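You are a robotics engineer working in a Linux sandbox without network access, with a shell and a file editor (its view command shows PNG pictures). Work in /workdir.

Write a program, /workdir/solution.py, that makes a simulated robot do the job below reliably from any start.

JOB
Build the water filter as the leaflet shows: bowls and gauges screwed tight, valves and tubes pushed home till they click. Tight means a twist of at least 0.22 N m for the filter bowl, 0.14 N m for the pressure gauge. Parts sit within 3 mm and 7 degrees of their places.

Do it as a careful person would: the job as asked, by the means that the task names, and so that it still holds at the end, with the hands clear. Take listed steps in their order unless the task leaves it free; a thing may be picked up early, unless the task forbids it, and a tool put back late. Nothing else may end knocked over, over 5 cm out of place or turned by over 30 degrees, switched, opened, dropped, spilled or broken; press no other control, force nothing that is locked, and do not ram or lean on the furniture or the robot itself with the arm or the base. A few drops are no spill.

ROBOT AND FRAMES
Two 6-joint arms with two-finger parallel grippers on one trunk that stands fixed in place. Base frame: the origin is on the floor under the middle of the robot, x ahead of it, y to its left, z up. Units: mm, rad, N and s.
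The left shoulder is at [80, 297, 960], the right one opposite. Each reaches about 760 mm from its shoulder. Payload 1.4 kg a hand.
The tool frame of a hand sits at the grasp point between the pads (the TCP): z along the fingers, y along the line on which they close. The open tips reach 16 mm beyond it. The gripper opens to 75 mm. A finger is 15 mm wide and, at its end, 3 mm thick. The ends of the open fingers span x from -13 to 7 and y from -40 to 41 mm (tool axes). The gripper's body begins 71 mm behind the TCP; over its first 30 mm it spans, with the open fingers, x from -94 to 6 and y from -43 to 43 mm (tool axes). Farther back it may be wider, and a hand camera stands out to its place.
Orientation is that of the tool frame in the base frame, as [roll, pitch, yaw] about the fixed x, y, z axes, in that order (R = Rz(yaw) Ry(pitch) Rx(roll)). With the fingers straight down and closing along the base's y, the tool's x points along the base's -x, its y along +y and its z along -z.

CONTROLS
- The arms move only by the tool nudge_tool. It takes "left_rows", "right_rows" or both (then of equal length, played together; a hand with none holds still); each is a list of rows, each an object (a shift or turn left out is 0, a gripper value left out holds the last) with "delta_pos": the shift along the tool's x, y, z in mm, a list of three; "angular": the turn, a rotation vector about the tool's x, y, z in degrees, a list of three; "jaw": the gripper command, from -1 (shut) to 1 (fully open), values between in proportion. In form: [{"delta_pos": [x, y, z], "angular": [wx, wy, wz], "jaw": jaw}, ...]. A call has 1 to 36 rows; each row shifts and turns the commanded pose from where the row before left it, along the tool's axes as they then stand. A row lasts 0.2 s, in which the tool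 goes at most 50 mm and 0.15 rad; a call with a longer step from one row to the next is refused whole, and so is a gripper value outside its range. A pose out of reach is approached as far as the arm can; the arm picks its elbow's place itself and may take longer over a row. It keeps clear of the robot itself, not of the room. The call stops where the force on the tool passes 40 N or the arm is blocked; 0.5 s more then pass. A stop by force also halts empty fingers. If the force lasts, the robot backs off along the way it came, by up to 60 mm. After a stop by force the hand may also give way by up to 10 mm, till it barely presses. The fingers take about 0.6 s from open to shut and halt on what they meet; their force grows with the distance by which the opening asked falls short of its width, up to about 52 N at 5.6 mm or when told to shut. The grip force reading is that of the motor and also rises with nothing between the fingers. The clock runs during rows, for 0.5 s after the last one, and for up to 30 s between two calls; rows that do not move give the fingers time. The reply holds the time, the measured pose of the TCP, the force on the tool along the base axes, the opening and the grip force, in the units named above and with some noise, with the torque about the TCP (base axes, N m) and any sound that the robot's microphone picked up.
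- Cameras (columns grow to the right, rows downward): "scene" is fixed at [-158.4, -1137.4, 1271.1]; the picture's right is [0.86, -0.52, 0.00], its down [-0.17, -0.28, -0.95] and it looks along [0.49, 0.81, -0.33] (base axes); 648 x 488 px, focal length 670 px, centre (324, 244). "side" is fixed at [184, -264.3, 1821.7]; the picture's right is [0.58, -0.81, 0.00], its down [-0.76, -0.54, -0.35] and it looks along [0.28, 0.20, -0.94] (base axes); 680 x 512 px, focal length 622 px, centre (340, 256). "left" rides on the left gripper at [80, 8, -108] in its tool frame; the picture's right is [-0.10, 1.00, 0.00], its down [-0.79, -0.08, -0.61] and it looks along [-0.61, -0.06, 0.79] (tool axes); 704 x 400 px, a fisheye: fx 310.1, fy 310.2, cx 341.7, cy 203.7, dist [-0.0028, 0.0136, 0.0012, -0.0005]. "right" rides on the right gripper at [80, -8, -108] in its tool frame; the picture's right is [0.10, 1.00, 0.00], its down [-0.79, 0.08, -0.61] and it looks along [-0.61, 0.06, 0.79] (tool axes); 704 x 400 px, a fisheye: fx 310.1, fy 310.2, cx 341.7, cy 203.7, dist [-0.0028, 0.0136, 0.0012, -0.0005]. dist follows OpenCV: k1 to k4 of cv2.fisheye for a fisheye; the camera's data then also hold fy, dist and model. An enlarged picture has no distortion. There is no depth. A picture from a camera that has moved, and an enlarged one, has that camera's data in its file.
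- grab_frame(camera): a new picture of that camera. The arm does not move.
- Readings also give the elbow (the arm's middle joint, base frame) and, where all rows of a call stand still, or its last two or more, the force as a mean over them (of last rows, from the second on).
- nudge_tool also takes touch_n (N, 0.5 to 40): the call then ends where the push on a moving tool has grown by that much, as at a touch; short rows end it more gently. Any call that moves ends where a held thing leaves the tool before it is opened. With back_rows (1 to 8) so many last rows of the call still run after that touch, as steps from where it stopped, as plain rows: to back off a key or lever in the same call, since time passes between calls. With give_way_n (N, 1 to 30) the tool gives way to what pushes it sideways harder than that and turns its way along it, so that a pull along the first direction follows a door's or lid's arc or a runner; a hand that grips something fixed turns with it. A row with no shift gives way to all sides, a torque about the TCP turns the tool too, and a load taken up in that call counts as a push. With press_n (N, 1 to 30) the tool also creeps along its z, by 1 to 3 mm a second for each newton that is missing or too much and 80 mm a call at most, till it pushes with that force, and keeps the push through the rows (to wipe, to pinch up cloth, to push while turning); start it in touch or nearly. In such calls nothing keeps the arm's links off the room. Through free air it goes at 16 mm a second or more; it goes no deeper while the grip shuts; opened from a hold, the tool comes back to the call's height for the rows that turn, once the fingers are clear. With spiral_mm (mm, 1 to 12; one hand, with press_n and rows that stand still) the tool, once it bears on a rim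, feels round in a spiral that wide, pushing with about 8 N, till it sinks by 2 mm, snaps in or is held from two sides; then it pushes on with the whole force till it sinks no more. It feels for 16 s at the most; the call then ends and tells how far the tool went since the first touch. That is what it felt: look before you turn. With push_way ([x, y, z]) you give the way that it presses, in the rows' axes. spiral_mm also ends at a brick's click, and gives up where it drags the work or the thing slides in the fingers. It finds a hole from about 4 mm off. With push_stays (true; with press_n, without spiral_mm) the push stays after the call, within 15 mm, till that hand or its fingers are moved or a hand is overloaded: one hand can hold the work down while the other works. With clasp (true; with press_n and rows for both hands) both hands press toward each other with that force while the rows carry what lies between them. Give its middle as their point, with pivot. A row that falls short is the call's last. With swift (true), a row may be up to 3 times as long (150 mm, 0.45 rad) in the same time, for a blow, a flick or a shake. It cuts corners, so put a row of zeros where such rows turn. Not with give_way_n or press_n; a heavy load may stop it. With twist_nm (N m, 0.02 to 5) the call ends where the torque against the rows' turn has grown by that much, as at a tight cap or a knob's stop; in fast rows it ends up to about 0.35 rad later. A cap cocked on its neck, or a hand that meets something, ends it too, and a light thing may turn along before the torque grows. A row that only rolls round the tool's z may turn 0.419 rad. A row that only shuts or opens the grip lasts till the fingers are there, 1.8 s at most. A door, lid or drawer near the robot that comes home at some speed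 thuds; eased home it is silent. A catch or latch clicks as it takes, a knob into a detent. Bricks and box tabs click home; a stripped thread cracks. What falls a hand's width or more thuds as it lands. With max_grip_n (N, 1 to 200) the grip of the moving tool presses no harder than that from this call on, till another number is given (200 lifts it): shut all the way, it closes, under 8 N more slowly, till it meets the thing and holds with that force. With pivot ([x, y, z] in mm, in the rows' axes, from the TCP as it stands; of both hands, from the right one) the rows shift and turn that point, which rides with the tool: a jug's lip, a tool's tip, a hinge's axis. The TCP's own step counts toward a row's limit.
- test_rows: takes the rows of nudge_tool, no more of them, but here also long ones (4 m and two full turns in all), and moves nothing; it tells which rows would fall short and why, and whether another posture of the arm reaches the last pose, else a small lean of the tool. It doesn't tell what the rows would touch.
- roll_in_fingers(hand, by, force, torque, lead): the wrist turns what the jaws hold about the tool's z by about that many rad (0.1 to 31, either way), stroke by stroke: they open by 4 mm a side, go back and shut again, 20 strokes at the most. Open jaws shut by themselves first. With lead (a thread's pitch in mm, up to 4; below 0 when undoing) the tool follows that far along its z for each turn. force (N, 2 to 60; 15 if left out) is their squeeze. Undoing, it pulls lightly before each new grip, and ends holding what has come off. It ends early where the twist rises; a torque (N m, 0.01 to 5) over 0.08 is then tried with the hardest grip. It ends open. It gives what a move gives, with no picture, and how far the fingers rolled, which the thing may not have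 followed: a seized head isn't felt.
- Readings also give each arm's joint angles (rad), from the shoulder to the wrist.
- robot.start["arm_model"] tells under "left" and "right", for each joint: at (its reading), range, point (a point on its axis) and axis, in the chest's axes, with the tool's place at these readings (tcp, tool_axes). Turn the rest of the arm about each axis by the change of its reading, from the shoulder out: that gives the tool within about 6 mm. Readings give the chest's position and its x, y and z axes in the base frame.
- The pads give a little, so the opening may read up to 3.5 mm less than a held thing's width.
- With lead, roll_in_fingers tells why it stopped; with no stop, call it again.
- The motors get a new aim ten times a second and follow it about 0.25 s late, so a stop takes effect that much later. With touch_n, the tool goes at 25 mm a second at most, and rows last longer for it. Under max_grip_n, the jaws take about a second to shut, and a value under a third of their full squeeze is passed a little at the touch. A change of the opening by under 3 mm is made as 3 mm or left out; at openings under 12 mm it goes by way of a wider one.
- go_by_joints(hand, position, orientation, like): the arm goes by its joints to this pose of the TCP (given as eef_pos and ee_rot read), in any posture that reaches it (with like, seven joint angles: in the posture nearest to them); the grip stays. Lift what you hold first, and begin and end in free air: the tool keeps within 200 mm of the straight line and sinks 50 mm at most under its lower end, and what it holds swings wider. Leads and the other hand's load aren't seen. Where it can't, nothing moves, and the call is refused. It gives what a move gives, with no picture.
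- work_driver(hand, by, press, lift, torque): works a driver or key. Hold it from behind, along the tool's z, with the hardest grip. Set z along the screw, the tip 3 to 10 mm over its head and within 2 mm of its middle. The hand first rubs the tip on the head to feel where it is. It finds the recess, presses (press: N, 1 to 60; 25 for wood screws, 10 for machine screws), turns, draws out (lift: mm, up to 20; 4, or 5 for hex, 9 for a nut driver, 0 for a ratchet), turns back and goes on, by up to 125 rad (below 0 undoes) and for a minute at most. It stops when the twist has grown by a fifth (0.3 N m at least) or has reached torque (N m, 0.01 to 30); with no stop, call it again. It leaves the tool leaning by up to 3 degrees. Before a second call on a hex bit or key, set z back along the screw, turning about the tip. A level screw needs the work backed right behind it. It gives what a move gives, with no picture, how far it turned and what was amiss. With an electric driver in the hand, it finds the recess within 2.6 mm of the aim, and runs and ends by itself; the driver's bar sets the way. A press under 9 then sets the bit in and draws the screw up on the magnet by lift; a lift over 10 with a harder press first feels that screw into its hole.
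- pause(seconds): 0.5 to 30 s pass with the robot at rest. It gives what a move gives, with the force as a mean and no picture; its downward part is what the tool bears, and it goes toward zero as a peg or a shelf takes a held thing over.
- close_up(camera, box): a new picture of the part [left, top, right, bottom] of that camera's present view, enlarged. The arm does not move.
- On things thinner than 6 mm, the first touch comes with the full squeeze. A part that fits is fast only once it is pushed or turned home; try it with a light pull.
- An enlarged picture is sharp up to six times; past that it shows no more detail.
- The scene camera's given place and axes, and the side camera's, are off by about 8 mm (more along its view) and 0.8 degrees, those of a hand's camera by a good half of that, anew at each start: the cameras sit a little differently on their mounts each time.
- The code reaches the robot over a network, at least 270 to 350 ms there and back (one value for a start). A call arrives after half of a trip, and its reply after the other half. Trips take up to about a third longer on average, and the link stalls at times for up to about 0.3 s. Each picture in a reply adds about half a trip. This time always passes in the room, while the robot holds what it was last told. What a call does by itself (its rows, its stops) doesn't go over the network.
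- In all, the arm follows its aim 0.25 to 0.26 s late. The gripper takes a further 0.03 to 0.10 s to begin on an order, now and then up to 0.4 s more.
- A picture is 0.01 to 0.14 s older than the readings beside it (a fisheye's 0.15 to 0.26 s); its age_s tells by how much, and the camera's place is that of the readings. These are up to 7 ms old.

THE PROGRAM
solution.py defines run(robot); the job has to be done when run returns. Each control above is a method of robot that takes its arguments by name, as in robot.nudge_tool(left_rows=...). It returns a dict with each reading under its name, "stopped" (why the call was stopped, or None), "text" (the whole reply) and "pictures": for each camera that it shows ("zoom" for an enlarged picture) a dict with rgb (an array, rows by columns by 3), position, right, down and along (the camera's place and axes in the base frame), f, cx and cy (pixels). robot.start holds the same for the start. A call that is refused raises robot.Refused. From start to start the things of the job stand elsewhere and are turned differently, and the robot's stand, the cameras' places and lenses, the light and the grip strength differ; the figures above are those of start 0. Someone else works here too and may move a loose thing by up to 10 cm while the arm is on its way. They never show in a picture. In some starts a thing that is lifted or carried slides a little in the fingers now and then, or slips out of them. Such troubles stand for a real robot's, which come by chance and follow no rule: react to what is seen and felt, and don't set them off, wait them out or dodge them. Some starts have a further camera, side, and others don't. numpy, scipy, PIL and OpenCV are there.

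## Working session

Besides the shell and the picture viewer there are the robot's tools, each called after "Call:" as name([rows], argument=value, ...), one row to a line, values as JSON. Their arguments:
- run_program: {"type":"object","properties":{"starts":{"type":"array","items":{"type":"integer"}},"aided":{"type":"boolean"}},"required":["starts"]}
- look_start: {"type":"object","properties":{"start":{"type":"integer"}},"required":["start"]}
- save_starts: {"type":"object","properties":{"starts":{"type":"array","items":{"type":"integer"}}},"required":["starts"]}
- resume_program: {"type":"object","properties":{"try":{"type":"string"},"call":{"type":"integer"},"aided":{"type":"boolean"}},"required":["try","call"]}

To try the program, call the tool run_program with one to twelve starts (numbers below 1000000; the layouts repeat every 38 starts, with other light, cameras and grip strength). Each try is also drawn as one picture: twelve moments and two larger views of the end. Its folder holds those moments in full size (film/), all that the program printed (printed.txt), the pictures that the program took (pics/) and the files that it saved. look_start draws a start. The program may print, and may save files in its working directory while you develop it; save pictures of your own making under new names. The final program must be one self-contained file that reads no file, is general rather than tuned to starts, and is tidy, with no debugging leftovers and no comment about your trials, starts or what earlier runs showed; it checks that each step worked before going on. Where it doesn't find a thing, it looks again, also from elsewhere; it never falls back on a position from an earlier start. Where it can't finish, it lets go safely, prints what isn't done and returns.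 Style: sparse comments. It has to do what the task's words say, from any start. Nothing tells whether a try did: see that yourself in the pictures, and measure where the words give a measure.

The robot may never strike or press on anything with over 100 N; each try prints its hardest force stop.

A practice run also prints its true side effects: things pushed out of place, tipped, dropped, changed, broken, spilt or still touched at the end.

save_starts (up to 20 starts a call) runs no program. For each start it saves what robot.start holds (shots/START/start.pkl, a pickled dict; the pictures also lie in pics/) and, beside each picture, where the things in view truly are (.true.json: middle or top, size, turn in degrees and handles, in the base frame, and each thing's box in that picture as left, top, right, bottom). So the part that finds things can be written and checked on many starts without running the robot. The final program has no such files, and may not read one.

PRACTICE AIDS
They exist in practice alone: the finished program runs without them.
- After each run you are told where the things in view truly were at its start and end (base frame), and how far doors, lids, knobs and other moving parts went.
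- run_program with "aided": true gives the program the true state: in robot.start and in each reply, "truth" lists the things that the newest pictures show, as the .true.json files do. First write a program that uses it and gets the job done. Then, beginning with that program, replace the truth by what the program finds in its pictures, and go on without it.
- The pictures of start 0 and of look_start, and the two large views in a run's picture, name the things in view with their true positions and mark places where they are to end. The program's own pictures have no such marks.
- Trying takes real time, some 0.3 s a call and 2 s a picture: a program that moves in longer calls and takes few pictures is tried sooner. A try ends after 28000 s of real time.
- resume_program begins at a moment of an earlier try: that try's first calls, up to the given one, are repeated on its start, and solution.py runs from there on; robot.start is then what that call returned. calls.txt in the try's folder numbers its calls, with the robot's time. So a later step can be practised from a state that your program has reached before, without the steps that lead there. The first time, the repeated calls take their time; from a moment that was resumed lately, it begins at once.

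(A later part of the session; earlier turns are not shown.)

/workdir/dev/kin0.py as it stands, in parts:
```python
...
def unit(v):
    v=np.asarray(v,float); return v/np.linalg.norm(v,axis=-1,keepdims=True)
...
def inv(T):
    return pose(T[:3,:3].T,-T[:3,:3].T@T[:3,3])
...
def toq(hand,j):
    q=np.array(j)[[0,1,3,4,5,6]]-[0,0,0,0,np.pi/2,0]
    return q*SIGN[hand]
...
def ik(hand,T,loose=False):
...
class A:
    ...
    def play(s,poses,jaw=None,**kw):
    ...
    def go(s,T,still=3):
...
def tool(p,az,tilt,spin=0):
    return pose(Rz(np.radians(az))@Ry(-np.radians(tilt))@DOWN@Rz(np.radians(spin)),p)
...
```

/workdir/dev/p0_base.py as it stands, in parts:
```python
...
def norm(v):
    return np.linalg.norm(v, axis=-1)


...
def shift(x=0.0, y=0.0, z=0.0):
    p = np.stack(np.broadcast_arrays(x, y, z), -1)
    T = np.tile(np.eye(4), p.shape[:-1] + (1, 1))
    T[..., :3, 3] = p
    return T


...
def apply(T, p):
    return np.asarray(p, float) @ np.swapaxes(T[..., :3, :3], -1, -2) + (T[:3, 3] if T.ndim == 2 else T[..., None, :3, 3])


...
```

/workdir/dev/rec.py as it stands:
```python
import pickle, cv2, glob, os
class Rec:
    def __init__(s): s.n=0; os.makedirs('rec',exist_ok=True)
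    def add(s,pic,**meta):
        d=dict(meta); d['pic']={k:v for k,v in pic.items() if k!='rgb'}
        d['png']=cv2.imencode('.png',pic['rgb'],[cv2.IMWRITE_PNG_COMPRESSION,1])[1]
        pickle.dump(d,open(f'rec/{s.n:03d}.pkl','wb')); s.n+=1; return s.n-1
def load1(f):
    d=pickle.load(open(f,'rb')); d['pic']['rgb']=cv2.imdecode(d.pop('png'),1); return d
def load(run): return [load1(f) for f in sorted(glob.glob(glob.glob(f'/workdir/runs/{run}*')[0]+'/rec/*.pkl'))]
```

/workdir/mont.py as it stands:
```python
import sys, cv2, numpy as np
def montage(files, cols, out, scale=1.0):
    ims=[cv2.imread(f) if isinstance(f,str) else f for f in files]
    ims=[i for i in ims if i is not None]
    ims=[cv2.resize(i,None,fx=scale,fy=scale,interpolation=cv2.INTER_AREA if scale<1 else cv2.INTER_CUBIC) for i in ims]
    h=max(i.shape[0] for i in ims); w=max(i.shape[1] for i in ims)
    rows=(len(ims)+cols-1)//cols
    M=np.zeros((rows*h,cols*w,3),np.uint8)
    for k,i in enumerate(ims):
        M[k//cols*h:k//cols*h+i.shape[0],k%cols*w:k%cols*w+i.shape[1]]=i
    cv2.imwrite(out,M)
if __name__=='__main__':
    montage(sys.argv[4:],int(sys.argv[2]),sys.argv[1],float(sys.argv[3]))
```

```bash
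cd /workdir; cat dev/p1_vision.py; cat dev/dv.py; cat solution.py
```

```text
# ---------------------------------------------------------------- shapes

# log(red / green), log(blue / green), log(brightness)
PAINT = {k: np.array(v) for k, v in dict(
    white=(0, 0, 5.25), steel=(0, 0.02, 4.6), grey=(-0.01, 0.04, 4.9), dark=(0, 0, 3.5), bench=(0.2, -0.23, 4.55),
    wood=(0.16, -0.27, 4.9), blue=(-0.25, 0.45, 4.15), azure=(-0.42, 0.6, 4.35), red=(1.05, -0.15, 4.1),
    rubber=(0.82, -0.17, 4.4), green=(-0.66, -0.48, 3.9), copper=(0.53, -0.57, 4.25), brass=(0.2, -0.61, 4.6),
    glass=(-0.04, 0.08, 4.35), case=(0.04, -0.04, 4.3), paper=(0.03, -0.04, 4.8), any=(0.1, -0.11, 4.8)).items()}
WEIGHT = np.array([1, 1, 0.25], np.float32)


class Rod:
    """A cylinder or ring along z."""

    def __init__(self, r, z0, z1, paint, at=(0, 0), bore=0.0, seen=True):
        self.r, self.z0, self.z1, self.bore, self.seen = r, z0, z1, bore, seen
        self.at, self.paint = np.array([*at, 0.0]), PAINT[paint]
        self.middle, self.radius = self.at + Z * (z0 + z1) / 2, np.hypot(r, (z1 - z0) / 2)

    def hit(self, eye, rays):
        o = eye - self.at
        a = rays[:, 0] ** 2 + rays[:, 1] ** 2 + 1e-12
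        mid = -(rays[:, :2] @ o[:2]) / a
        miss = o[:2] @ o[:2] - a * mid ** 2
        half = np.sqrt(np.maximum(self.r ** 2 - miss, 0) / a)
        ends = (np.array([[self.z0], [self.z1]]) - o[2]) / (rays[:, 2] + 1e-12)
        near, far = np.maximum(mid - half, ends.min(0)), np.minimum(mid + half, ends.max(0))
        if self.bore:
            half = np.sqrt(np.maximum(self.bore ** 2 - miss, 0) / a)
            near = np.where(abs(near - mid) < half, mid + half, near)
        return np.where((near < far) & (near > 0), near, np.inf)

    def outline(self, eye, step):
        """Points on edges that may show, with their tangents and outward directions."""
        parts = []
        for r, side in ((self.r, 1), (self.bore, -1)):
            if r:
                a = np.linspace(0, 2 * np.pi, int(np.clip(6.3 * r / step, 16, 72)), endpoint=False)
                out = np.c_[np.cos(a), np.sin(a), 0 * a]
                parts += [np.c_[self.at + r * out + z * Z, np.cross(Z, out), side * out] for z in (self.z0, self.z1)]
        o, length = eye - self.at, self.z1 - self.z0
        if norm(o[:2]) > self.r and length > 3:
            n = int(np.clip(length / step, 4, 30))
            z = self.z0 + (np.arange(n)[:, None] + 0.5) / n * length
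            for side in (1, -1):
                a = np.arctan2(o[1], o[0]) + side * np.arccos(self.r / norm(o[:2]))
                out = np.array([np.cos(a), np.sin(a), 0])
                parts.append(np.c_[self.at + self.r * out + z * Z, np.tile(np.r_[Z, out], (n, 1))])
        return np.vstack(parts)

    def gap(self, p):
        a = np.hypot(p[..., 0] - self.at[0], p[..., 1] - self.at[1]) - self.r
        b = np.maximum(self.z0 - p[..., 2], p[..., 2] - self.z1)
        return np.hypot(np.maximum(a, 0), np.maximum(b, 0)) + np.minimum(np.maximum(a, b), 0)


class Block:
    """A convex solid given by its corners."""

    def __init__(self, corners, paint, seen=True):
        c = self.corners = np.array(corners, float)
        hull = ConvexHull(c)
        self.planes = np.unique(hull.equations.round(5), axis=0)
        self.paint, self.seen, self.edges = PAINT[paint], seen, []
        self.middle = c.mean(0)
        self.radius = norm(c - self.middle).max()
        for i, others in enumerate(hull.neighbors):
            for k, j in enumerate(others):
                m, n = hull.equations[[i, j], :3]
                if i < j and m @ n < 0.9999:
                    self.edges.append((*c[np.delete(hull.simplices[i], k)], m, n))

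    def hit(self, eye, rays):
        rate = rays @ self.planes[:, :3].T + 1e-12
        t = -(self.planes @ np.r_[eye, 1]) / rate
        near, far = np.where(rate < 0, t, -np.inf).max(1), np.where(rate > 0, t, np.inf).min(1)
        return np.where((near < far) & (near > 0), near, np.inf)

    def outline(self, eye, step):
        parts = [np.zeros((0, 9))]
        for a, b, m, n in self.edges:
            if ((eye - a) @ m) * ((eye - a) @ n) < 0:
                k = int(np.clip(norm(b - a) / step, 2, 40))
                u = (np.arange(k)[:, None] + 0.5) / k
                parts.append(np.c_[a + u * (b - a), np.tile(np.r_[unit(b - a), m + n], (k, 1))])
        return np.vstack(parts)

    def gap(self, p):
        return (p @ self.planes[:, :3].T + self.planes[:, 3]).max(-1)


def box(x, y, z, paint, seen=True):
    return Block(list(itertools.product(x, y, z)), paint, seen)


class Body:
    """Solids that share one pose."""

    def __init__(self, solids, T=None):
        self.solids, self.T = solids, T
        self.middle = np.mean([s.middle for s in solids], 0)
        self.radius = max(norm(s.middle - self.middle) + s.radius for s in solids)

    def at(self, T):
        return Body(self.solids, T)

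    def gap(self, points):
        p = apply(inv(self.T), points)
        return np.min([s.gap(p) for s in self.solids], 0)


def cast(eye, rays, bodies, ground):
    """Distance and paint of what each ray meets first."""
    depth = np.where(rays[:, 2] < 0, (BENCH - 30 - eye[2]) / np.minimum(rays[:, 2], -1e-6), 1e6)
    paint = np.tile(PAINT[ground], (len(rays), 1))
    for body in bodies:
        v = apply(body.T, body.middle) - eye
        some = np.flatnonzero(v @ v - (rays @ v) ** 2 < body.radius ** 2)
        if len(some):
            o, d = apply(inv(body.T), eye), rays[some] @ body.T[:3, :3]
            for solid in body.solids:
                t = solid.hit(o, d)
                nearer = t < depth[some]
                depth[some[nearer]], paint[some[nearer]] = t[nearer], solid.paint
    return depth, paint


# ---------------------------------------------------------------- seeing

def tint(rgb):
    v = np.log(rgb + np.float32(8))
    return np.stack([v[..., 0] - v[..., 1], v[..., 2] - v[..., 1], (v[..., 0] + v[..., 1] + v[..., 2]) / 3], -1)


def sample(image, uv):
    uv = np.ascontiguousarray(uv, np.float32)
    return cv2.remap(image, uv, None, cv2.INTER_LINEAR, borderMode=cv2.BORDER_REPLICATE)


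def likeness(inner, outer, paint, behind):
    """How well (0 to 1) the tints on both sides of an edge fit the expected ones."""
    want, got = ((paint - behind) * WEIGHT).astype(np.float32), (inner - outer) * WEIGHT
    along = np.einsum('...i,...i->...', got, want)
    size = np.sqrt(np.einsum('...i,...i->...', got, got)) + 1e-6
    full = norm(want)
    off = (inner[..., 0] - paint[..., 0]) ** 2 + (inner[..., 1] - paint[..., 1]) ** 2
    slack = (0.14 + 0.3 * norm(paint[..., :2])) ** 2
    return np.clip(along / (full * size), 0, 1) * np.minimum(size / (0.7 * full), 1) * np.exp(-off / (2 * slack))


class Fit:
    def __init__(self, change=None, share=0.0, count=0, cov=None):
        self.change = np.eye(4) if change is None else change
        self.share, self.count, self.cov = share, count, cov


class View:
    """An undistorted picture and the pose of its camera."""

    def __init__(self, picture, T, balance=1.0, ground='bench'):
        self.ground = ground
        self.f, self.centre, self.T = picture['f'], np.array([picture['cx'], picture['cy']]), T
        self.rgb = cv2.GaussianBlur(picture['rgb'].astype(np.float32), (0, 0), 0.8) * np.float32(balance)
        self.tint = tint(self.rgb)
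        self.size = np.array(self.rgb.shape[1::-1])

    def pixel(self, points):
        p = apply(inv(self.T), points)
        return self.centre + self.f * p[..., :2] / np.maximum(p[..., 2:], 1.0)

    def shows(self, uv, border=4):
        return np.all((uv > border) & (uv < self.size - 1 - border), -1)

    def rays(self, uv):
        d = (np.asarray(uv, float) - self.centre) / self.f
        return unit(np.concatenate([d, np.ones_like(d[..., :1])], -1) @ self.T[:3, :3].T)

    def on_level(self, uv, z):
        d = self.rays(uv)
        return self.T[:3, 3] + d * (z - self.T[2, 3]) / np.minimum(d[..., 2:], -1e-3)

    def edges(self, bodies, others, spacing=6):
        """The bodies' visible edges: points, outward directions, their paint and the paint behind."""
        eye, rows = self.T[:3, 3], [np.zeros((0, 12))]
        for body in bodies:
            o, R = apply(inv(body.T), eye), body.T[:3, :3]
            for solid in body.solids:
                if solid.seen:
                    e = solid.outline(o, spacing * norm(o - solid.middle) / self.f)
                    rows.append(np.c_[apply(body.T, e[:, :3]), e[:, 3:6] @ R.T, e[:, 6:] @ R.T,
                                      np.tile(solid.paint, (len(e), 1))])
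        rows = np.vstack(rows)
        points, tangent, out, paint = np.split(rows[self.shows(self.pixel(rows[:, :3]))], 4, 1)
        far = norm(points - eye)
        side = unit(np.cross(points - eye, tangent))
        side *= np.sign(np.sum(side * out, 1))[:, None]
        beside = points + side * np.maximum(0.5, 1.5 * far / self.f)[:, None]
        rays = unit(np.vstack([beside, points - 0.002 * side]) - eye)
        depth, behind = cast(eye, rays, [*bodies, *others], self.ground)
        depth, behind = depth.reshape(2, -1), behind[:len(points)]
        keep = (depth[0] > far - 4) & (depth[1] > far - 3) & (norm((paint - behind) * WEIGHT) > 0.2)
        return points[keep], side[keep], paint[keep], behind[keep]

    def flow(self, points, pivot):
        """Pixel motion of points for small pose changes about the pivot."""
        R = self.T[:3, :3]
        p = (points - self.T[:3, 3]) @ R
        A = (R.T[:2] - p[:, :2, None] / p[:, 2, None, None] * R.T[2]) * (self.f / p[:, 2, None, None])
        return np.concatenate([A, np.cross((points - pivot)[:, None], A)], 2)

    def match(self, uv, normal, paint, behind, width):
        inner, outer = sample(self.tint, uv - width * normal), sample(self.tint, uv + width * normal)
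        return likeness(inner, outer, paint, behind) * self.shows(uv, 1)

    def search(self, bodies, others, pivot, prior):
        """A coarse pose change, found by sampling the prior and narrowing down."""
        points, side, paint, behind = self.edges(bodies, others)
        if len(points) < 10:
            return np.zeros(6)
        rng = np.random.default_rng(0)
        some = rng.permutation(len(points))[:160]
        points, side, paint, behind = points[some], side[some], paint[some], behind[some]
        uv, J = self.pixel(points), self.flow(points, pivot)
        normal = unit(self.pixel(points + 0.1 * side) - uv)
        root = np.linalg.cholesky(prior + 1e-12 * np.eye(6))
        reach = np.sqrt(np.mean(np.sum((J @ root) ** 2, 2)))
        best, scale, count = np.zeros((1, 6)), 1.2, 2500
        while True:
            tries = np.vstack([best, best[rng.integers(len(best), size=count)]
                               + scale * rng.standard_normal((count, 6)) @ root.T])
            at = uv + (tries @ J.reshape(-1, 6).T).reshape(len(tries), -1, 2)
            score = self.match(at, normal, paint, behind, np.clip(0.4 * reach * scale, 2.5, 10)).mean(1)
            score -= 0.002 * np.sum(np.linalg.solve(root, tries.T) ** 2, 0)
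            best, scale, count = tries[np.argsort(-score)[:12]], scale * 0.55, 600
            if reach * scale < 1.5:
                return best[0]

    def offsets(self, points, side, paint, behind, reach):
        """How far (pixels, outward) the picture's edges lie from the expected ones, and how alike they are."""
        uv = self.pixel(points)
        normal = unit(self.pixel(points + 0.1 * side) - uv)
        s = np.arange(-reach - 4, reach + 4.1)
        line, along = uv[:, None] + s[:, None] * normal[:, None], normal[:, None, ::-1] * [1, -1]
        rgb = sum(sample(self.rgb, line + k * along) for k in (-1, 0, 1)) / 3
        t = tint(rgb)
        like = likeness(t[:, 1:-7], t[:, 7:-1], paint[:, None], behind[:, None])
        slope = rgb[:, 2:] - rgb[:, :-2]
        sharp = norm((t[:, 5:-3] - t[:, 3:-5]) * WEIGHT)
        k = np.argmax(like ** 2 * np.sqrt(sharp) * np.exp(-0.5 * (s[4:-4] / reach) ** 2), 1)
        i = np.arange(len(k))
        near = k[:, None] + np.arange(7)
        rise = np.einsum('nkc,nc->nk', slope[i[:, None], near], rgb[i, k + 7] - rgb[i, k + 1])
        rise = np.maximum(rise - 0.35 * rise.max(1, keepdims=True), 0) + 1e-9
        return np.sum(rise * s[near + 1], 1) / rise.sum(1), like[i, k], normal

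    def fit(self, bodies, others, pivot, prior, coarse=True):
        """The common pose change that lays the bodies' edges onto the picture's."""
        d = self.search(bodies, others, pivot, prior) if coarse else np.zeros(6)
        stiff = inv(prior + 1e-12 * np.eye(6))
        for reach in (10, 7, 4, 3, 3):
            change = motion(d, pivot)
            points, side, paint, behind = self.edges([b.at(change @ b.T) for b in bodies], others)
            if len(points) < 10:
                return Fit()
            off, like, normal = self.offsets(points, side, paint, behind, reach)
            J = np.einsum('ni,nij->nj', normal, self.flow(points, pivot + d[:3]))
            step = np.zeros(6)
            for soft in np.maximum(reach * np.array([0.6, 0.4, 0.25, 0.2]), 0.7):
                w = (like > 0.25) * like / (1 + ((off - J @ step) / soft) ** 2) ** 2 / 2.0
                H = J.T @ (w[:, None] * J) + stiff
                step = np.linalg.solve(H, J.T @ (w * off) - stiff @ d)
            d = d + step
        good = (abs(off - J @ step) < 1.5 + self.f / 2000) & (like > 0.35)
        return Fit(motion(d, pivot), good.mean(), int(good.sum()), inv(H))


import glob, os, pickle, sys, time
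_here=os.path.dirname(os.path.abspath(__file__))
for _f in sorted(glob.glob(_here+'/p[0-9]*.py')):
    exec(compile(open(_f).read(),_f,'exec'))
sys.path.insert(0,_here+'/..')
from mont import montage
np.set_printoptions(suppress=True,precision=2,linewidth=170)
def camT(p):
    T=np.eye(4); T[:3,:3]=Rotation.from_matrix(np.array([p['right'],p['down'],p['along']]).T).as_matrix(); T[:3,3]=p['position']; return T
def draw(view,bodies,others=(),im=None,label=None):
    im=np.clip(view.rgb[:,:,::-1],0,255).astype(np.uint8).copy() if im is None else im
    P,s,a,b=view.edges(bodies,others)
    if len(P):
        off,like,n=view.offsets(P,s,a,b,3)
        for uv,o,l in zip(view.pixel(P),off,like):
            cv2.circle(im,tuple(int(x) for x in np.round(uv*16)),20,(0,255,0) if abs(o)<1.5 and l>0.35 else (255,0,255),-1,cv2.LINE_AA,4)
    if label is not None: cv2.putText(im,str(label),(5,25),0,0.8,(0,255,255),2)
    return im
import sys, time, pickle
sys.path.insert(0,'/workdir/dev')
from kin0 import *
from rec import Rec
CAM={'left':np.array([80,8,-108.]),'right':np.array([80,-8,-108.])}
def run(robot):
    log=Rec(); t0=time.time()
    rng=np.random.default_rng(1)
    arms={h:A(robot,h) for h in ('left','right')}
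    truth=robot.start['truth']
    g=np.mean([t['centre'] for t in truth if 'gasket' in t['name']],axis=0)
    M=g+[150,0,20]
    def snap(a,box=None,cam=None,tag='',**kw):
        cam=cam or a.hand
        r=robot.grab_frame(camera=cam) if box is None else robot.close_up(camera=cam,box=box)
        p=list(r['pictures'].values())[0]
        log.add(p,hand=a.hand,cam=cam,box=box,tag=tag,r={k:v for k,v in a.r.items() if k!='pictures'},cmd=a.cmd,truth=truth,M=M,**kw)
    def view(a,target,az,tilt,spin,d):
        T=tool([0,0,0],az,tilt,spin); c=T[:3,:3]@CAM[a.hand]
        T[:3,3]=np.array(target)-T[:3,:3]@unit([-0.25,0,1])*d-c
        return T
    def fixed(a,cam,p,rad,tag):
        c=robot.start['pictures'][cam]; v=np.array(p)-c['position']; z=v@c['along']
        u,w=c['cx']+c['f']*(v@c['right'])/z,c['cy']+c['f']*(v@c['down'])/z; k=c['f']*rad/z
        try: snap(a,[int(u-k),int(w-k),int(u+k),int(w+k)],cam,tag)
        except robot.Refused as e: print(e)
    def tour(a,tg,count,box,tag,dist=(270,400),jit=0,**kw):
        n=0
        for _ in range(3000):
            p=tg+np.array([0,rng.uniform(-jit,jit),0])
            az=np.degrees(np.arctan2(p[1]-BASE[a.hand][1],p[0]-60))
            T=view(a,p,az+rng.uniform(-60,60),rng.uniform(0,65),rng.uniform(-100,100),rng.uniform(*dist))
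            q=ik(a.hand,T)
            if q is None or T[2,3]<900 or T[0,3]>M[0]+20 or np.any(q<LO+0.1) or np.any(q>HI-0.1): continue
            a.go(T); snap(a,box,tag=tag,**kw); n+=1
            if n==count: break
    L,R=arms['left'],arms['right']
    L.go(tool([250,450,1000],38,15)); R.go(tool([250,-450,1000],-38,15))
    for a in (L,R):
        sg=np.sign(BASE[a.hand][1])
        tour(a,M,14,[182,0,502,240],'man',jit=80)
        for j in (0,-0.6,-1,1):
            a.play([a.cmd]*5,jaw=j); snap(a,[182,140,502,240],tag='finger')
        for t in truth:
            if 'gasket' not in t['name'] and (t['centre'][1]>M[1])==(a is L) and t['centre'][0]<640:
                big='bowl' in t['name'] or 'tube' in t['name']
                tour(a,np.array(t['centre']),3 if 'valve' in t['name'] else 2,[222,60,462,100] if big else [272,60,412,100],t['name'],dist=(260,320),thing=t)
        for y in (150,430):
            a.go(tool([380,sg*y,1020],np.degrees(np.arctan2(sg*(y-300),320)),20)); snap(a,[112,60,572,100],tag='survey')
        a.go(tool([250,450*sg,1000],38*sg,15))
    for cam in ('scene','side'):
        if cam in robot.start['pictures']: fixed(R,cam,M+[100,0,80],280,'room')
    print(time.time()-t0,log.n)
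```

```bash
cd /workdir/dev; for f in kin0.py kc_fn.py kc2.py ba1.py f2.py g3.py geo.py wb.py rec.py ../lm.py ../mont.py; do echo "=== $f"; cat $f; done
```

```text
=== kin0.py
import numpy as np, pickle
from scipy.spatial.transform import Rotation as Rot
def unit(v):
    v=np.asarray(v,float); return v/np.linalg.norm(v,axis=-1,keepdims=True)
def rot(v): return Rot.from_rotvec(v).as_matrix()
def pose(R,p):
    T=np.eye(4); T[:3,:3]=R; T[:3,3]=p; return T
def inv(T):
    return pose(T[:3,:3].T,-T[:3,:3].T@T[:3,3])
def Rz(a): return rot([0,0,a])
def Ry(a): return rot([0,a,0])
def Rx(a): return rot([a,0,0])
DOWN=np.diag([-1.,1,-1])
L1,L2,BEND,L3,L4,OFF,SH=264.0,252.3,0.2403,74.0,166.4,44.0,20.0
SIGN={'left':np.array([-1,1,1,1,1,1.]),'right':np.array([1,1,1,1,-1,-1.])}
BASE={'left':np.array([60,300,960.]),'right':np.array([60,-300,960.])}
def toq(hand,j):
    q=np.array(j)[[0,1,3,4,5,6]]-[0,0,0,0,np.pi/2,0]
    return q*SIGN[hand]
def fk(hand,q):
    R=Rz(q[0]); p=BASE[hand]+R@[SH,0,0]
    R=R@Ry(q[1]); p=p+R@[0,0,L1]
    R=R@Ry(q[2]); p=p+R@Ry(-BEND)@[0,0,L2]
    R=R@Ry(q[3]); p=p+R@[0,0,L3]
    R=R@Rx(-q[4])@Rz(-q[5]); p=p+R@[OFF,0,L4]
    return pose(R,p)
LO=np.array([-2.5,-1.536,0.24,-1.536,-1.53,-2.059]); HI=np.array([2.5,2.059,3.054,1.536,1.53,2.059])
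def ik(hand,T,loose=False):
    R=T[:3,:3]; W=T[:3,3]-R@[OFF,0,L4]-BASE[hand]
    q0=np.arctan2(W[1],W[0]); M=Rz(-q0)@R
    phi=np.arctan2(M[0,2],M[2,2])%(2*np.pi); q4=np.arcsin(M[1,2])
    q5=np.arctan2(-M[1,0],M[1,1])
    r=np.hypot(W[0],W[1])-SH-L3*np.sin(phi); z=W[2]-L3*np.cos(phi)
    c=(r*r+z*z-L1*L1-L2*L2)/(2*L1*L2)
    if abs(c)>1 and not loose: return None
    c=min(c,0.99999)
    e=np.arccos(c); q1=np.arctan2(r,z)-np.arctan2(L2*np.sin(e),L1+L2*c)
    q=np.array([q0,q1,e+BEND,phi-q1-e-BEND,q4,q5])
    return q if loose or (np.all(q>LO) and np.all(q<HI)) else None
def read(r,hand): return pose(Rot.from_euler('xyz',r[hand+'_ee_rot']).as_matrix(),r[hand+'_eef_pos'])
class A:
    def __init__(s,robot,hand):
        s.robot=robot; s.hand=hand; s.r=robot.start; s.cmd=read(s.r,hand)
    @property
    def T(s): return read(s.r,s.hand)
    def play(s,poses,jaw=None,**kw):
        for i in range(0,len(poses),36):
            rows=[]
            for T in poses[i:i+36]:
                D=inv(s.cmd)@T; s.cmd=T
                rows.append({'delta_pos':D[:3,3].tolist(),'angular':np.degrees(Rot.from_matrix(D[:3,:3]).as_rotvec()).tolist()})
                if jaw is not None: rows[-1]['jaw']=jaw
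            s.r=s.robot.nudge_tool(**{s.hand+'_rows':rows},**kw)
            if s.r['stopped']: print('STOP',s.r['stopped']); s.cmd=s.T; break
        return s.r
    def go(s,T,still=3):
        q0=ik(s.hand,s.cmd); q1=ik(s.hand,T)
        if q1 is None: print('unreachable',T[:3,3]); return None
        n=2
        while True:
            u=np.linspace(0,1,n+1); u=u*u*(3-2*u)
            P=[fk(s.hand,q0+(q1-q0)*t) for t in u]
            D=[inv(a)@b for a,b in zip(P,P[1:])]
            if max(np.linalg.norm(d[:3,3]) for d in D)<40 and max(Rot.from_matrix(d[:3,:3]).magnitude() for d in D)<0.14: break
            n+=2
        return s.play(P[1:]+[P[-1]]*still)
def tool(p,az,tilt,spin=0):
    return pose(Rz(np.radians(az))@Ry(-np.radians(tilt))@DOWN@Rz(np.radians(spin)),p)
if __name__=='__main__':
    for s in range(12):
        d=pickle.load(open(f'../shots/{s}/start.pkl','rb'))
        for h in ('left','right'):
            m=d['arm_model'][h]
            q=toq(h,m['at']); T=fk(h,q); Tm=pose(np.array(m['tool_axes']).T,np.array(m['tcp'])+[0,0,960])
            D=inv(T)@Tm
            print(s,h,D[:3,3].round(2),Rot.from_matrix(D[:3,:3]).as_rotvec().round(4),np.abs(ik(h,T)-q).max().round(6))
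=== kc_fn.py
from dv import *
import kin0
def chain(hand,q):
    F=[shift(*kin0.BASE[hand])@rz(q[0])]
    F.append(F[-1]@shift(20)@ry(q[1]))
    F.append(F[-1]@shift(z=264)@ry(q[2]-0.2403))
    F.append(F[-1]@shift(z=252.3)@ry(q[3]+0.2403))
    F.append(F[-1]@shift(z=74)@rx(-q[4]))
    F.append(F[-1]@rz(-q[5]))
    F.append(F[-1]@shift(44,0,166.4))
    return F
AX=[Z,Y,Y,Y,-X,-Z]
def torque(hand,q):
    F=chain(hand,q); ms=[(1,1.47,[0,0,130]),(2,0.98,[0,0,125]),(3,0.47,[-40,0,60]),(4,0.37,[0,0,35]),(5,0.7,[0,0,80])]
    return np.array([sum(m*9.81e-3*np.cross(apply(F[l],c)-F[j][:3,3],-Z)@(F[j][:3,:3]@AX[j]) for l,m,c in ms if l>=j) for j in range(6)])
=== kc2.py
from geo import *
import kin0, rec, ba1
from kc_fn import *
from scipy.optimize import least_squares
G={**ba1.G,**{'nx':8.53,'ny':80,'nr':5.6,'nz0':48.3,'nz1':62.3,'nr2':4,'nz2':62.5,'cx':-32.7,'cy':148,'cr':6.08,'cz':48.67,'top':28.66,'bx':29.2,'by':148,'br':4.86,'bz':37.8,'px0':-57.3,'py':179.5,'gr':27.96,'gi':21.9,'gz0':12.4}}
out={}
for run in ('006_start38','006_start40','006_start42'):
  log=rec.load(run); Mb=ba1.model(G).at(shift(*log[0]['M'][:2],740))
  for hand in ('left','right'):
    ids=[];C=[];W=[]
    for i,e in enumerate(log):
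        if e['tag']=='man' and e['hand']==hand:
            v=View(e['pic'],camT(e['pic'])); F=v.fit([Mb],[],v.T[:3,3],spread(10,3)); v.T=inv(F.change)@v.T
            F=v.fit([Mb],[],apply(v.T,[0,0,300]),spread(10,3),False); v.T=inv(F.change)@v.T
            if F.share>0.7: ids.append(i); C.append(v.T); W.append(np.linalg.cholesky(inv(F.cov+spread(0.4,0.08))).T)
    Tr=[kin0.read(log[i]['r'],hand) for i in ids]
    Q=np.array([kin0.toq(hand,log[i]['r'][hand+'_joint angles']) for i in ids])
    Ms=[inv(T)@camT(log[i]['pic']) for T,i in zip(Tr,ids)]
    Mn=moved(Ms[0],np.median([between(Ms[0],m) for m in Ms],0)); Mn[:3,3]=[80,8*np.sign(Mn[1,3]),-108]
    Q=np.array([kin0.ik(hand,camT(log[i]['pic'])@inv(Mn),True) for i in ids])
    tau=np.array([torque(hand,q) for q in Q]); dirn=np.sign(np.diff(np.vstack([Q[0],Q]),axis=0))
    def parts(x): return dict(off=x[:6],mount=x[6:12],sag=x[12:18],base=x[18:24],dirn=x[24:30])
    sd=dict(off=[3]*6,mount=[5,5,5,.6,.6,.6],sag=[.1,.1,.1,1,1,1],base=[20,20,20,.3,.3,.3],dirn=[.2]*6)
    def model(x,q,t,d):
        p=parts(x); q=q+DEG*(p['off']+p['sag']*t+p['dirn']*d)
        return motion(p['base']*[1,1,1,DEG,DEG,DEG],kin0.BASE[hand])@chain(hand,q)[-1]@moved(Mn,p['mount']*[1,1,1,DEG,DEG,DEG])
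    def raw(x): return np.array([between(model(x,Q[k],tau[k],dirn[k])@shift(z=300),C[k]@shift(z=300)) for k in range(len(ids))])
    def res(x): return np.r_[np.einsum('nij,nj->ni',W,raw(x)).ravel(),np.concatenate([v/sd[k] for k,v in parts(x).items()])]
    s=least_squares(res,np.zeros(30))
    print(run,hand,len(ids),'rms',raw(s.x).std(0)/[1,1,1,DEG,DEG,DEG]); print('    ',{k:v.round(2).tolist() for k,v in parts(s.x).items()})
    for i,e in enumerate(log):
        if e['cam']==hand:
            q=kin0.ik(hand,camT(e['pic'])@inv(Mn),True); out[run,i]=C[ids.index(i)] if i in ids else model(s.x,q,torque(hand,q),0)
    print('   Mn',Mn.round(4).tolist())
pickle.dump(out,open('cams006.pkl','wb'))
=== ba1.py
from dv import *
G=dict(nx=10,ny=80,nr=6,nz0=46,nz1=60,nr2=4.5,nz2=62,cx=-32,cy=148,cr=6.5,cz=48,top=30,bx=28,by=148,br=5,bz=42,px0=-58,px1=58,py=178,pz=3,gr=28,gi=21,gx=-150,gz0=12,gz1=18,neck=20.5)
def model(g):
    g=type('G',(),g)
    S=[box((-55,55),(-175,175),(g.pz,g.top),'white',False),box((g.px0,g.px1),(-g.py,g.py),(0,g.pz),'steel')]
    for y in (-g.ny,0,g.ny): S+=[Rod(g.neck,g.top,g.nz0,'white',(g.nx,y)),Rod(g.nr,g.nz0,g.nz1,'blue',(g.nx,y)),Rod(g.nr2,g.nz1,g.nz2,'blue',(g.nx,y))]
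    for s in (1,-1): S+=[Rod(g.cr,g.top,g.cz,'copper',(g.cx,s*g.cy)),Rod(g.br,g.top,g.bz,'brass',(g.bx,s*g.by))]
    for y in (-88,0,88): S+=[Rod(g.gr,g.gz0,g.gz1,'rubber',(g.gx,y),g.gi)]
    S+=[Block([(x,y,z) for y in (-195,195) for x,z in ((85,0),(215,250),(220,0))],'white',False)]
    return Body(S,shift(565,-15,740))
if __name__=='__main__':
    M=model(G); ims=[]; out={}
    for i,e in enumerate(log):
        if e['tag']!='man': continue
        v=View(e['pic'],camT(e['pic'])); t0=time.time()
        F=v.fit([M],[],v.T[:3,3],spread(8,2.5)); T0=v.T; v.T=inv(F.change)@v.T
        print(i,round(F.share,2),F.count,between(T0,v.T)/[1,1,1,DEG,DEG,DEG],round(time.time()-t0,2)); out[i]=v.T
        if i%10==0: ims.append(draw(v,[M],label=i))
    montage(ims,3,'/tmp/m.png',0.7); pickle.dump(out,open('/tmp/poses.pkl','wb'))
=== f2.py
from geo import *
import rec, wb
def mount(s):
    along=unit([-80,-8*s,104.0]); right=unit([-0.0985*s,1,0]); right=unit(right-along*(right@along))
    T=shift(80,8*s,-108); T[:3,:3]=np.c_[right,np.cross(along,right),along]; return T
print(mount(1).round(4))
G=dict(zt=16,xt=-8,t0=2.5,zk=-10,xk=-27,tk=7,zr=-55,xr=-70,tr=25,xf=6.5,xft=6.0,i0=0,ik=0,ir=1.5)
def model(g,gap):
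    g=type('G',(),g); S=[]
    for s in (1,-1):
        def sec(z,xb,xf,i,t): return [(xf,s*(gap/2+i),z),(xf,s*(gap/2+t),z),(xb,s*(gap/2+i),z),(xb,s*(gap/2+i+2),z)]
        a,b,c=sec(g.zt,g.xt,g.xft,g.i0,g.t0),sec(g.zk,g.xk,g.xf,g.ik,g.tk),sec(g.zr,g.xr,g.xf,g.ir,g.tr)
        S+=[Block(a+b,'dark'),Block(b+c,'dark')]
    return S+[box((-94,6),(-55,55),(-100,-58),'dark',False)]
obs=[]
for run in ('006_start38','006_start40','006_start42'):
    log=rec.load(run); B=wb.balances(run,log)
    for i,e in enumerate(log):
        if e['tag']=='finger' and e['r'][e['hand']+'_finger_gap']>10:
            s=1 if e['hand']=='left' else -1; gap=e['r'][e['hand']+'_finger_gap']
            v=View(e['pic'],mount(s),B[e['hand']],'any'); pr=spread(4,0.5)
            F=v.fit([Body(model(G,gap),np.eye(4))],[],v.T[:3,3],pr)
            obs.append(dict(view=v,T=F.change,others=[],prior=spread(0.5,0.02),kw=dict(gap=gap),pivot=v.T[:3,3],name=(run,e['hand'],gap)))
free=[k for k in G if k not in('zt','xf','zr','ik')]
G=refine(model,G,free,obs,iters=(20,15,10,10,8,6,4,4,3,3,3))
for o in obs: print(o['name'],between(o['view'].T,inv(o['T'])@o['view'].T)/[1,1,1,DEG,DEG,DEG])
montage([draw(o['view'],[Body(model(G,**o['kw']),o['T'])])[250:] for o in obs[::3]],2,'/tmp/m.png',1)
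=== g3.py
from geo import *
import rec, wb
def cart(g,paint):
    g=type('G',(),g); return [Rod(17.5,0,g.c0,'grey'),Rod(g.r,g.c0,g.c1,paint),Rod(17.5,g.c1,85,'grey'),Rod(g.ri,84,85.1,paint)]
def gauge(g):
    g=type('G',(),g); return [Rod(g.hr,0,g.z0,'brass',seen=False),Rod(20,g.z0,g.z1,'case',seen=False),Rod(g.fr,33.9,34,'white'),Rod(g.hub,34,34.5,'dark')]
def valve(g,paint):
    g=type('G',(),g); return [Rod(g.r,0,g.b0,paint),Rod(g.r,g.b0,g.b1,'brass'),Rod(g.r,g.b1,48,paint),box((g.x0,g.x1),(-g.w,g.w),(g.l0,g.l1),paint)]
def tube(g,paint):
    g=type('G',(),g); return [Rod(g.r,g.z0,75,paint),box((-g.w,g.w),(-60,60),(-4,g.z0),'wood',False)]
def bowl(g):
    g=type('G',(),g); return [Rod(28,0,g.z0,'blue',bore=g.bore),Rod(g.r,g.z0,g.z1,'glass'),Rod(g.rc,g.z1,g.z2,'blue'),Rod(g.rk,g.z2,127,'blue')]
MOD={'cartridge':(cart,dict(c0=5,c1=80,r=17.5,ri=8.7)),'gauge':(gauge,dict(hr=11,z0=14,z1=33.9,fr=17.7,hub=1.8)),'valve':(valve,dict(r=13,b0=19,b1=29,x0=-21,x1=-17,w=3,l0=7,l1=31)),
 'tube':(tube,dict(r=6.35,z0=20,w=16)),'bowl':(bowl,dict(z0=16,bore=22,r=22.7,z1=103,rc=26,z2=108,rk=17))}
FREE={'cartridge':['c0','c1','r','ri'],'gauge':['fr','hub'],'valve':['r','b0','b1','x0','x1','w','l0','l1'],'tube':['r','z0'],'bowl':['z0','bore','r','z1','rc','z2','rk']}
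PT={'sediment':'paper','carbon':'dark','polishing':'green','inlet':'red','outlet':'azure'}
obs={k:[] for k in MOD}
for run in ('006_start38','006_start40','006_start42'):
    log=rec.load(run); B=wb.balances(run,log)
    for i,e in enumerate(log):
        if 'thing' not in e: continue
        t=e['thing']; a,kind=t['name'].split(); fn,G=MOD[kind]; kw=dict(paint=PT[a]) if a in PT else {}
        v=View(e['pic'],wb.cams[run,i],B[e['hand']]); S=fn(G,**kw); c=np.array(t['centre']); h=t['size'][2]
        if t['tilt']<10: Ts=[shift(*c)@shift(z=-h/2)]
        elif kind=='bowl': Ts=[shift(*c)@rz((t['yaw']+k)*DEG)@ry(90*DEG)@shift(z=-h/2) for k in (0,180,90,-90)]
        else: Ts=[shift(c[0],c[1],753)@rz((t['yaw']+k)*DEG)@ry(90*DEG)@rz(r*DEG)@shift(z=-h/2) for k in (90,) for r in (118,)]
        Fs=[v.fit([Body(S,T)],[],c,spread(6,[2,2,2] if t['tilt']<10 else [3,3,5])) for T in Ts]; k=int(np.argmax([F.count for F in Fs])); F=Fs[k]; T=F.change@Ts[k]
        print(run[-2:],i,t['name'],k,round(F.share,2),apply(T,[0,0,h/2])-c,T[:3,2],T[:3,0] if kind=='valve' else '',t['yaw'] if t['tilt']>10 else '')
        if F.share>0.4: obs[kind].append(dict(view=v,T=T,others=[],prior=spread(1,0.3),kw=kw,pivot=c))
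ims=[]
for kind,(fn,G) in MOD.items():
    G=refine(fn,G,FREE[kind],obs[kind],iters=(10,8,6,4,4,3,3,3),verbose=False)
    col={}
    for o in obs[kind]:
        P,s,a,b=o['view'].edges([Body(fn(G,**o['kw']),o['T'])],[]); t=sample(o['view'].tint,o['view'].pixel(P-1.2*s)[None])[0]
        for n,p in PAINT.items():
            m=(a==p).all(1)
            if m.any(): col.setdefault(n,[]).append(t[m])
    print('   ',{n:str(np.median(np.vstack(x),0)) for n,x in col.items()})
    for o in obs[kind][1::max(1,len(obs[kind])//3)][:3 if kind in('valve','bowl') else 2]:
        im=draw(o['view'],[Body(fn(G,**o['kw']),o['T'])]); u=np.clip(o['view'].pixel(o['pivot']).astype(int),220,484); ims.append(im[u[1]-220:u[1]+220,u[0]-220:u[0]+220])
montage(ims,4,'/tmp/m.png',0.9)
=== geo.py
from dv import *
from scipy.spatial import cKDTree
def refine(model,G,free,obs,iters=(8,6,4,3,3),verbose=True,sd=3.0):
    """obs: list of dict(view,T,others,prior); model(G)->solids"""
    G=dict(G)
    for reach in iters:
        eps=0.02
        H=np.eye(len(free))/sd**2; g=np.zeros(len(free)); back=[]; res=[]
        for o in obs:
            kw=o.get('kw',{}); S0=model(G,**kw); Sk=[model({**G,k:G[k]+eps},**kw) for k in free]
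            v=o['view']; P,s,a,b=v.edges([Body(S0,o['T'])],o['others'])
            if len(P)<15: back.append(None); continue
            off,like,n=v.offsets(P,s,a,b,reach); uv=v.pixel(P)
            piv=o.get('pivot',o['T'][:3,3])
            Jp=np.einsum('ni,nij->nj',n,v.flow(P,piv))
            Jg=np.zeros((len(P),len(free)))
            eye=apply(inv(o['T']),v.T[:3,3])
            for k,S in enumerate(Sk):
                Q=apply(o['T'],np.vstack([x.outline(eye,6*norm(eye-x0.middle)/v.f)[:,:3] for x,x0 in zip(S,S0) if x.seen]))
                dd,j=cKDTree(Q).query(P); Jg[:,k]=np.where(dd<4*eps,np.sum((v.pixel(Q[j])-uv)*n,1)/eps,0)
            w=(like>0.25)*like/(1+(off/max(reach*0.4,0.8))**2)**2
            A=Jp.T@(w[:,None]*Jp)+inv(o['prior']); B=Jp.T@(w[:,None]*Jg); c=Jp.T@(w*off)
            H+=Jg.T@(w[:,None]*Jg)-B.T@inv(A)@B; g+=Jg.T@(w*off)-B.T@inv(A)@c
            back.append((A,B,c,piv)); res.append(off[like>0.35])
        x=np.linalg.solve(H,g)
        for k,dx in zip(free,x): G[k]=G[k]+dx
        for o,bk in zip(obs,back):
            if bk: A,B,c,piv=bk; o['T']=motion(np.linalg.solve(A,c-B@x),piv)@o['T']; o['cov']=inv(A)
        res=np.concatenate(res)
        if verbose: print(reach,'med',np.median(abs(res)).round(2),'in',np.mean(abs(res)<1).round(2))
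    print({k:(round(float(G[k]),2),round(float(s),2)) for k,s in zip(free,np.sqrt(np.diag(inv(H))))})
    return G
=== wb.py
from dv import *
cams=pickle.load(open('cams006.pkl','rb'))
def balances(run,log):
    M=shift(*log[0]['M'][:2],740); out={}
    for hand in ('left','right'):
        acc=[]
        for i,e in enumerate(log):
            if e['tag']=='man' and e['hand']==hand:
                v=View(e['pic'],cams[run,i]); uv=v.pixel(apply(M,[(-48,y,29) for y in range(-120,121,20)])); ok=v.shows(uv)&(uv[:,1]<470)
                if ok.any(): acc.append(np.median(sample(v.rgb,uv[ok][None])[0],0))
        out[hand]=182/np.median(acc,0)
    return out
=== rec.py
import pickle, cv2, glob, os
class Rec:
    def __init__(s): s.n=0; os.makedirs('rec',exist_ok=True)
    def add(s,pic,**meta):
        d=dict(meta); d['pic']={k:v for k,v in pic.items() if k!='rgb'}
        d['png']=cv2.imencode('.png',pic['rgb'],[cv2.IMWRITE_PNG_COMPRESSION,1])[1]
        pickle.dump(d,open(f'rec/{s.n:03d}.pkl','wb')); s.n+=1; return s.n-1
def load1(f):
    d=pickle.load(open(f,'rb')); d['pic']['rgb']=cv2.imdecode(d.pop('png'),1); return d
def load(run): return [load1(f) for f in sorted(glob.glob(glob.glob(f'/workdir/runs/{run}*')[0]+'/rec/*.pkl'))]
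=== ../lm.py
import sys,pickle,cv2,glob
sys.path.insert(0,'/workdir/dev')
from mont import montage
import rec
ims=[]
for i in sys.argv[4:]:
    im=rec.load1(glob.glob(f'/workdir/runs/{sys.argv[1]}*/rec/{int(i):03d}.pkl')[0])['pic']['rgb'][:,:,::-1].copy(); cv2.putText(im,i,(5,25),0,0.9,(0,255,255),2); ims.append(im)
montage(ims,int(sys.argv[2]),'/tmp/m.png',float(sys.argv[3]))
=== ../mont.py
import sys, cv2, numpy as np
def montage(files, cols, out, scale=1.0):
    ims=[cv2.imread(f) if isinstance(f,str) else f for f in files]
    ims=[i for i in ims if i is not None]
    ims=[cv2.resize(i,None,fx=scale,fy=scale,interpolation=cv2.INTER_AREA if scale<1 else cv2.INTER_CUBIC) for i in ims]
    h=max(i.shape[0] for i in ims); w=max(i.shape[1] for i in ims)
    rows=(len(ims)+cols-1)//cols
    M=np.zeros((rows*h,cols*w,3),np.uint8)
    for k,i in enumerate(ims):
        M[k//cols*h:k//cols*h+i.shape[0],k%cols*w:k%cols*w+i.shape[1]]=i
    cv2.imwrite(out,M)
if __name__=='__main__':
    montage(sys.argv[4:],int(sys.argv[2]),sys.argv[1],float(sys.argv[3]))
```

View /workdir/start0/pics/000_side.png

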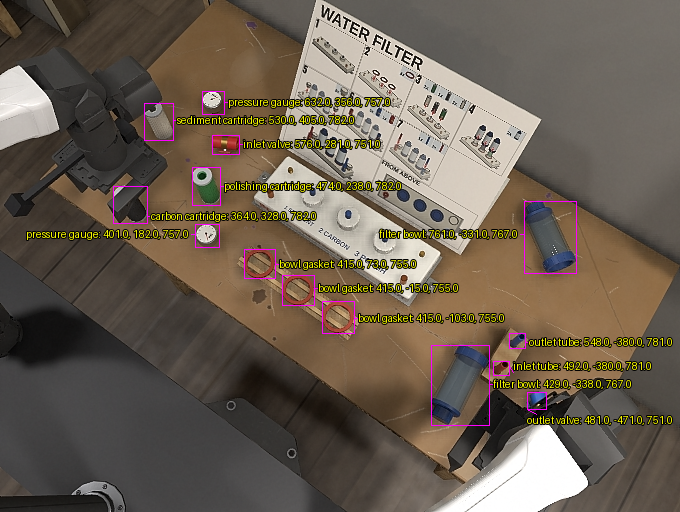

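View /workdir/start0/pics/000_scene.png

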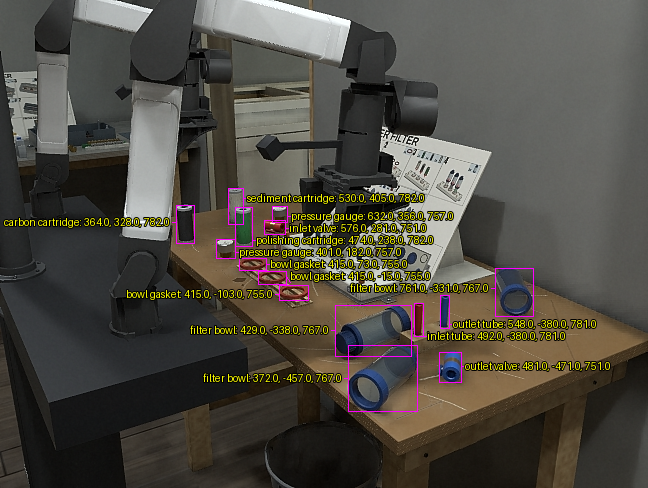

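```bash
cd /workdir; cat > dev/p2_kin.py <<'EOF'
# ---------------------------------------------------------------- arm geometry

UPPER, FORE, BEND, WRIST, SHOULDER = 264.0, 252.3, 0.2403, 74.0, 20.0
TOOL = np.array([44.0, 0, 166.4])
LOW = np.array([-1.75, -1.5, 0.4, -1.536, -1.53, -2.059])
HIGH = np.array([1.75, 2.0, 3.0, 1.536, 1.53, 2.059])
AXES = np.array([Z, Y, Y, Y, -X, -Z])
MASSES = [(1, 1.47, (0, 0, 130)), (2, 0.98, (0, 0, 125)), (3, 0.47, (-40, 0, 60)), (4, 0.37, (0, 0, 35)), (5, 0.7, (0, 0, 80))]


def chain(base, q):
    """The six joint frames and the tool frame."""
    q = np.moveaxis(np.asarray(q, float), -1, 0)
    links = [rz(q[0]), shift(SHOULDER) @ ry(q[1]), shift(z=UPPER) @ ry(q[2] - BEND), shift(z=FORE) @ ry(q[3] + BEND),
             shift(z=WRIST) @ rx(-q[4]), rz(-q[5]), shift(*TOOL)]
    return list(itertools.accumulate(links, np.matmul, initial=base))[1:]


def solve(base, T):
    """Joint angles for tool poses; out of reach, those of the stretched arm."""
    T = inv(base) @ T
    w = T[..., :3, 3] - T[..., :3, :3] @ TOOL
    q0 = np.arctan2(w[..., 1], w[..., 0])
    R = rz(-q0) @ T
    pitch = np.arctan2(R[..., 0, 2], R[..., 2, 2]) % (2 * np.pi)
    r, z = norm(w[..., :2]) - SHOULDER - WRIST * np.sin(pitch), w[..., 2] - WRIST * np.cos(pitch)
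    elbow = np.arccos(np.clip((r * r + z * z - UPPER ** 2 - FORE ** 2) / (2 * UPPER * FORE), -1, 1))
    q1 = np.arctan2(r, z) - np.arctan2(FORE * np.sin(elbow), UPPER + FORE * np.cos(elbow))
    return np.stack([q0, q1, elbow + BEND, pitch - q1 - elbow - BEND, np.arcsin(np.clip(R[..., 1, 2], -1, 1)),
                     np.arctan2(-R[..., 1, 0], R[..., 1, 1])], -1)


def slack(q):
    """How far the joints are from their limits."""
    return np.minimum(q - LOW, HIGH - q).min(-1)


def weight_torques(frames):
    return np.array([sum(9.81e-3 * m * np.cross(apply(frames[k], c) - F[:3, 3], -Z) @ F[:3, :3] @ AXES[j]
                         for k, m, c in MASSES if k >= j) for j, F in enumerate(frames[:6])])


def aim(heading, tilt, spin=0.0):
    """A tool orientation: fingers down, then tilted toward the heading with the camera underneath."""
    return rz(heading) @ ry(np.pi - tilt) @ rz(spin)


def camera_mount(side):
    along = unit([-80, -8 * side, 104])
    right = unit(np.array([-0.0985 * side, 1, 0]) - along * (along @ [-0.0985 * side, 1, 0]))
    T = shift(80, 8 * side, -108)
    T[:3, :3] = np.c_[right, np.cross(along, right), along]
    return T


EOF
cat > solution.py <<'EOF'
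import sys
sys.path.insert(0,'/workdir/dev')
from dv import *
import kin0
def run(robot):
    a=kin0.A(robot,'right'); B=shift(60,-300,960); log=[]
    def note(tag):
        log.append((tag,solve(B,a.cmd),solve(B,a.T),kin0.toq('right',a.r['right_joint angles']),a.r['time'],a.r['right_contact_force'],a.r['right_torque']))
    def step(q,tag,n=2):
        a.play([chain(B,q)[-1]]*n); note(tag)
    rng=np.random.default_rng(0)
    for T in (kin0.tool([560,-150,960],20,45),kin0.tool([400,-380,900],-20,10)):
        a.go(T); note('go'); q=solve(B,T)
        for k in range(3): step(q,'still',1)
        step(q,'still',15)
        for s in [0.1]*6+[-0.1]*12+[0.3]*6+[-1,-1,1,1,-3,3]:
            q=q+s*DEG*np.array([1,1,-1,2,2,2]); step(q,f'{s}')
        for k in range(16):
            q=q+rng.normal(0,0.7,6)*DEG; step(q,'rand')
        step(q,'still',15)
    print(a.r['text'])
    pickle.dump(log,open('log.pkl','wb'))
EOF
cd dev; python3 -c "
from dv import *
import kin0
B=shift(60,-300,960); T=kin0.tool([560,-150,960],20,45,30); print(solve(B,T),kin0.ik('right',T), abs(chain(B,solve(B,T))[-1]-T).max(), abs(aim(20*DEG,45*DEG,30*DEG)-T)[:3,:3].max())"
```

```text
[ 0.23  0.44  1.54  0.38  0.09 -0.44] [ 0.23  0.44  1.54  0.38  0.09 -0.44] 1.1368683772161603e-13 1.1102230246251565e-16
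```

Call:
run_program(starts=[38])

```text
start 38: the program crashed; ended at 48 s after 34 calls; force stops 0; side effects: none; picture: runs/007_start38/film.png
truly, at the start (base frame, mm): bowl gasket middle [415.0, 73.0, 755.0], turned -90.0 degrees; sediment cartridge middle [530.0, 405.0, 782.0], turned 81.0 degrees; bowl gasket middle [415.0, -15.0, 755.0], turned -90.0 degrees; carbon cartridge middle [364.0, 328.0, 782.0], turned 160.0 degrees; bowl gasket middle [415.0, -103.0, 755.0], turned -90.0 degrees; polishing cartridge middle [474.0, 238.0, 782.0], turned -152.0 degrees; filter bowl middle [761.0, -331.0, 767.0], turned 51.0 degrees; filter bowl middle [372.0, -457.0, 767.0], turned 25.0 degrees; filter bowl middle [429.0, -338.0, 767.0], turned -175.0 degrees; pressure gauge middle [401.0, 182.0, 757.0], turned 7.0 degrees; inlet valve middle [576.0, 281.0, 751.0], turned -152.0 degrees; inlet tube middle [492.0, -380.0, 781.0], turned -90.0 degrees; pressure gauge middle [632.0, 356.0, 757.0], turned 103.0 degrees; outlet valve middle [481.0, -471.0, 751.0], turned 135.0 degrees; outlet tube middle [548.0, -380.0, 781.0], turned -90.0 degrees
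truly, at the end (base frame, mm): bowl gasket middle [415.0, 73.0, 755.0], turned -90.0 degrees; sediment cartridge middle [530.0, 405.0, 782.0], turned 81.0 degrees; bowl gasket middle [415.0, -15.0, 755.0], turned -90.0 degrees; carbon cartridge middle [364.0, 328.0, 782.0], turned 160.0 degrees; bowl gasket middle [415.0, -103.0, 755.0], turned -90.0 degrees; polishing cartridge middle [474.0, 238.0, 782.0], turned -152.0 degrees; filter bowl middle [761.0, -331.0, 767.0], turned 51.0 degrees; filter bowl middle [372.0, -457.0, 767.0], turned 25.0 degrees; filter bowl middle [429.0, -338.0, 767.0], turned -175.0 degrees; pressure gauge middle [401.0, 182.0, 757.0], turned 7.0 degrees; inlet valve middle [576.0, 281.0, 751.0], turned -152.0 degrees; inlet tube middle [492.0, -380.0, 781.0], turned -90.0 degrees; pressure gauge middle [632.0, 356.0, 757.0], turned 103.0 degrees; outlet valve middle [481.0, -471.0, 751.0], turned 135.0 degrees; outlet tube middle [548.0, -380.0, 781.0], turned -90.0 degrees; leaflet middle [738.0, -8.0, 873.0], turned -89.0 degrees
Traceback (most recent call last):
  File "solution.py", line 17, in run
    q=q+s*DEG*np.array([1,1,-1,2,2,2]); step(q,f'{s}')
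                                        ~~~~^^^^^^^^^^
  File "solution.py", line 10, in step
    a.play([chain(B,q)[-1]]*n); note(tag)
    ~~~~~~^^^^^^^^^^^^^^^^^^^^
  File "/workdir/dev/kin0.py", line 53, in play
    s.r=s.robot.nudge_tool(**{s.hand+'_rows':rows},**kw)
        ~~~~~~~~~~~~~~~~~~^^^^^^^^^^^^^^^^^^^^^^^^^^^^^^
Refused: row 1 steps farther than a row can; nothing moved
```

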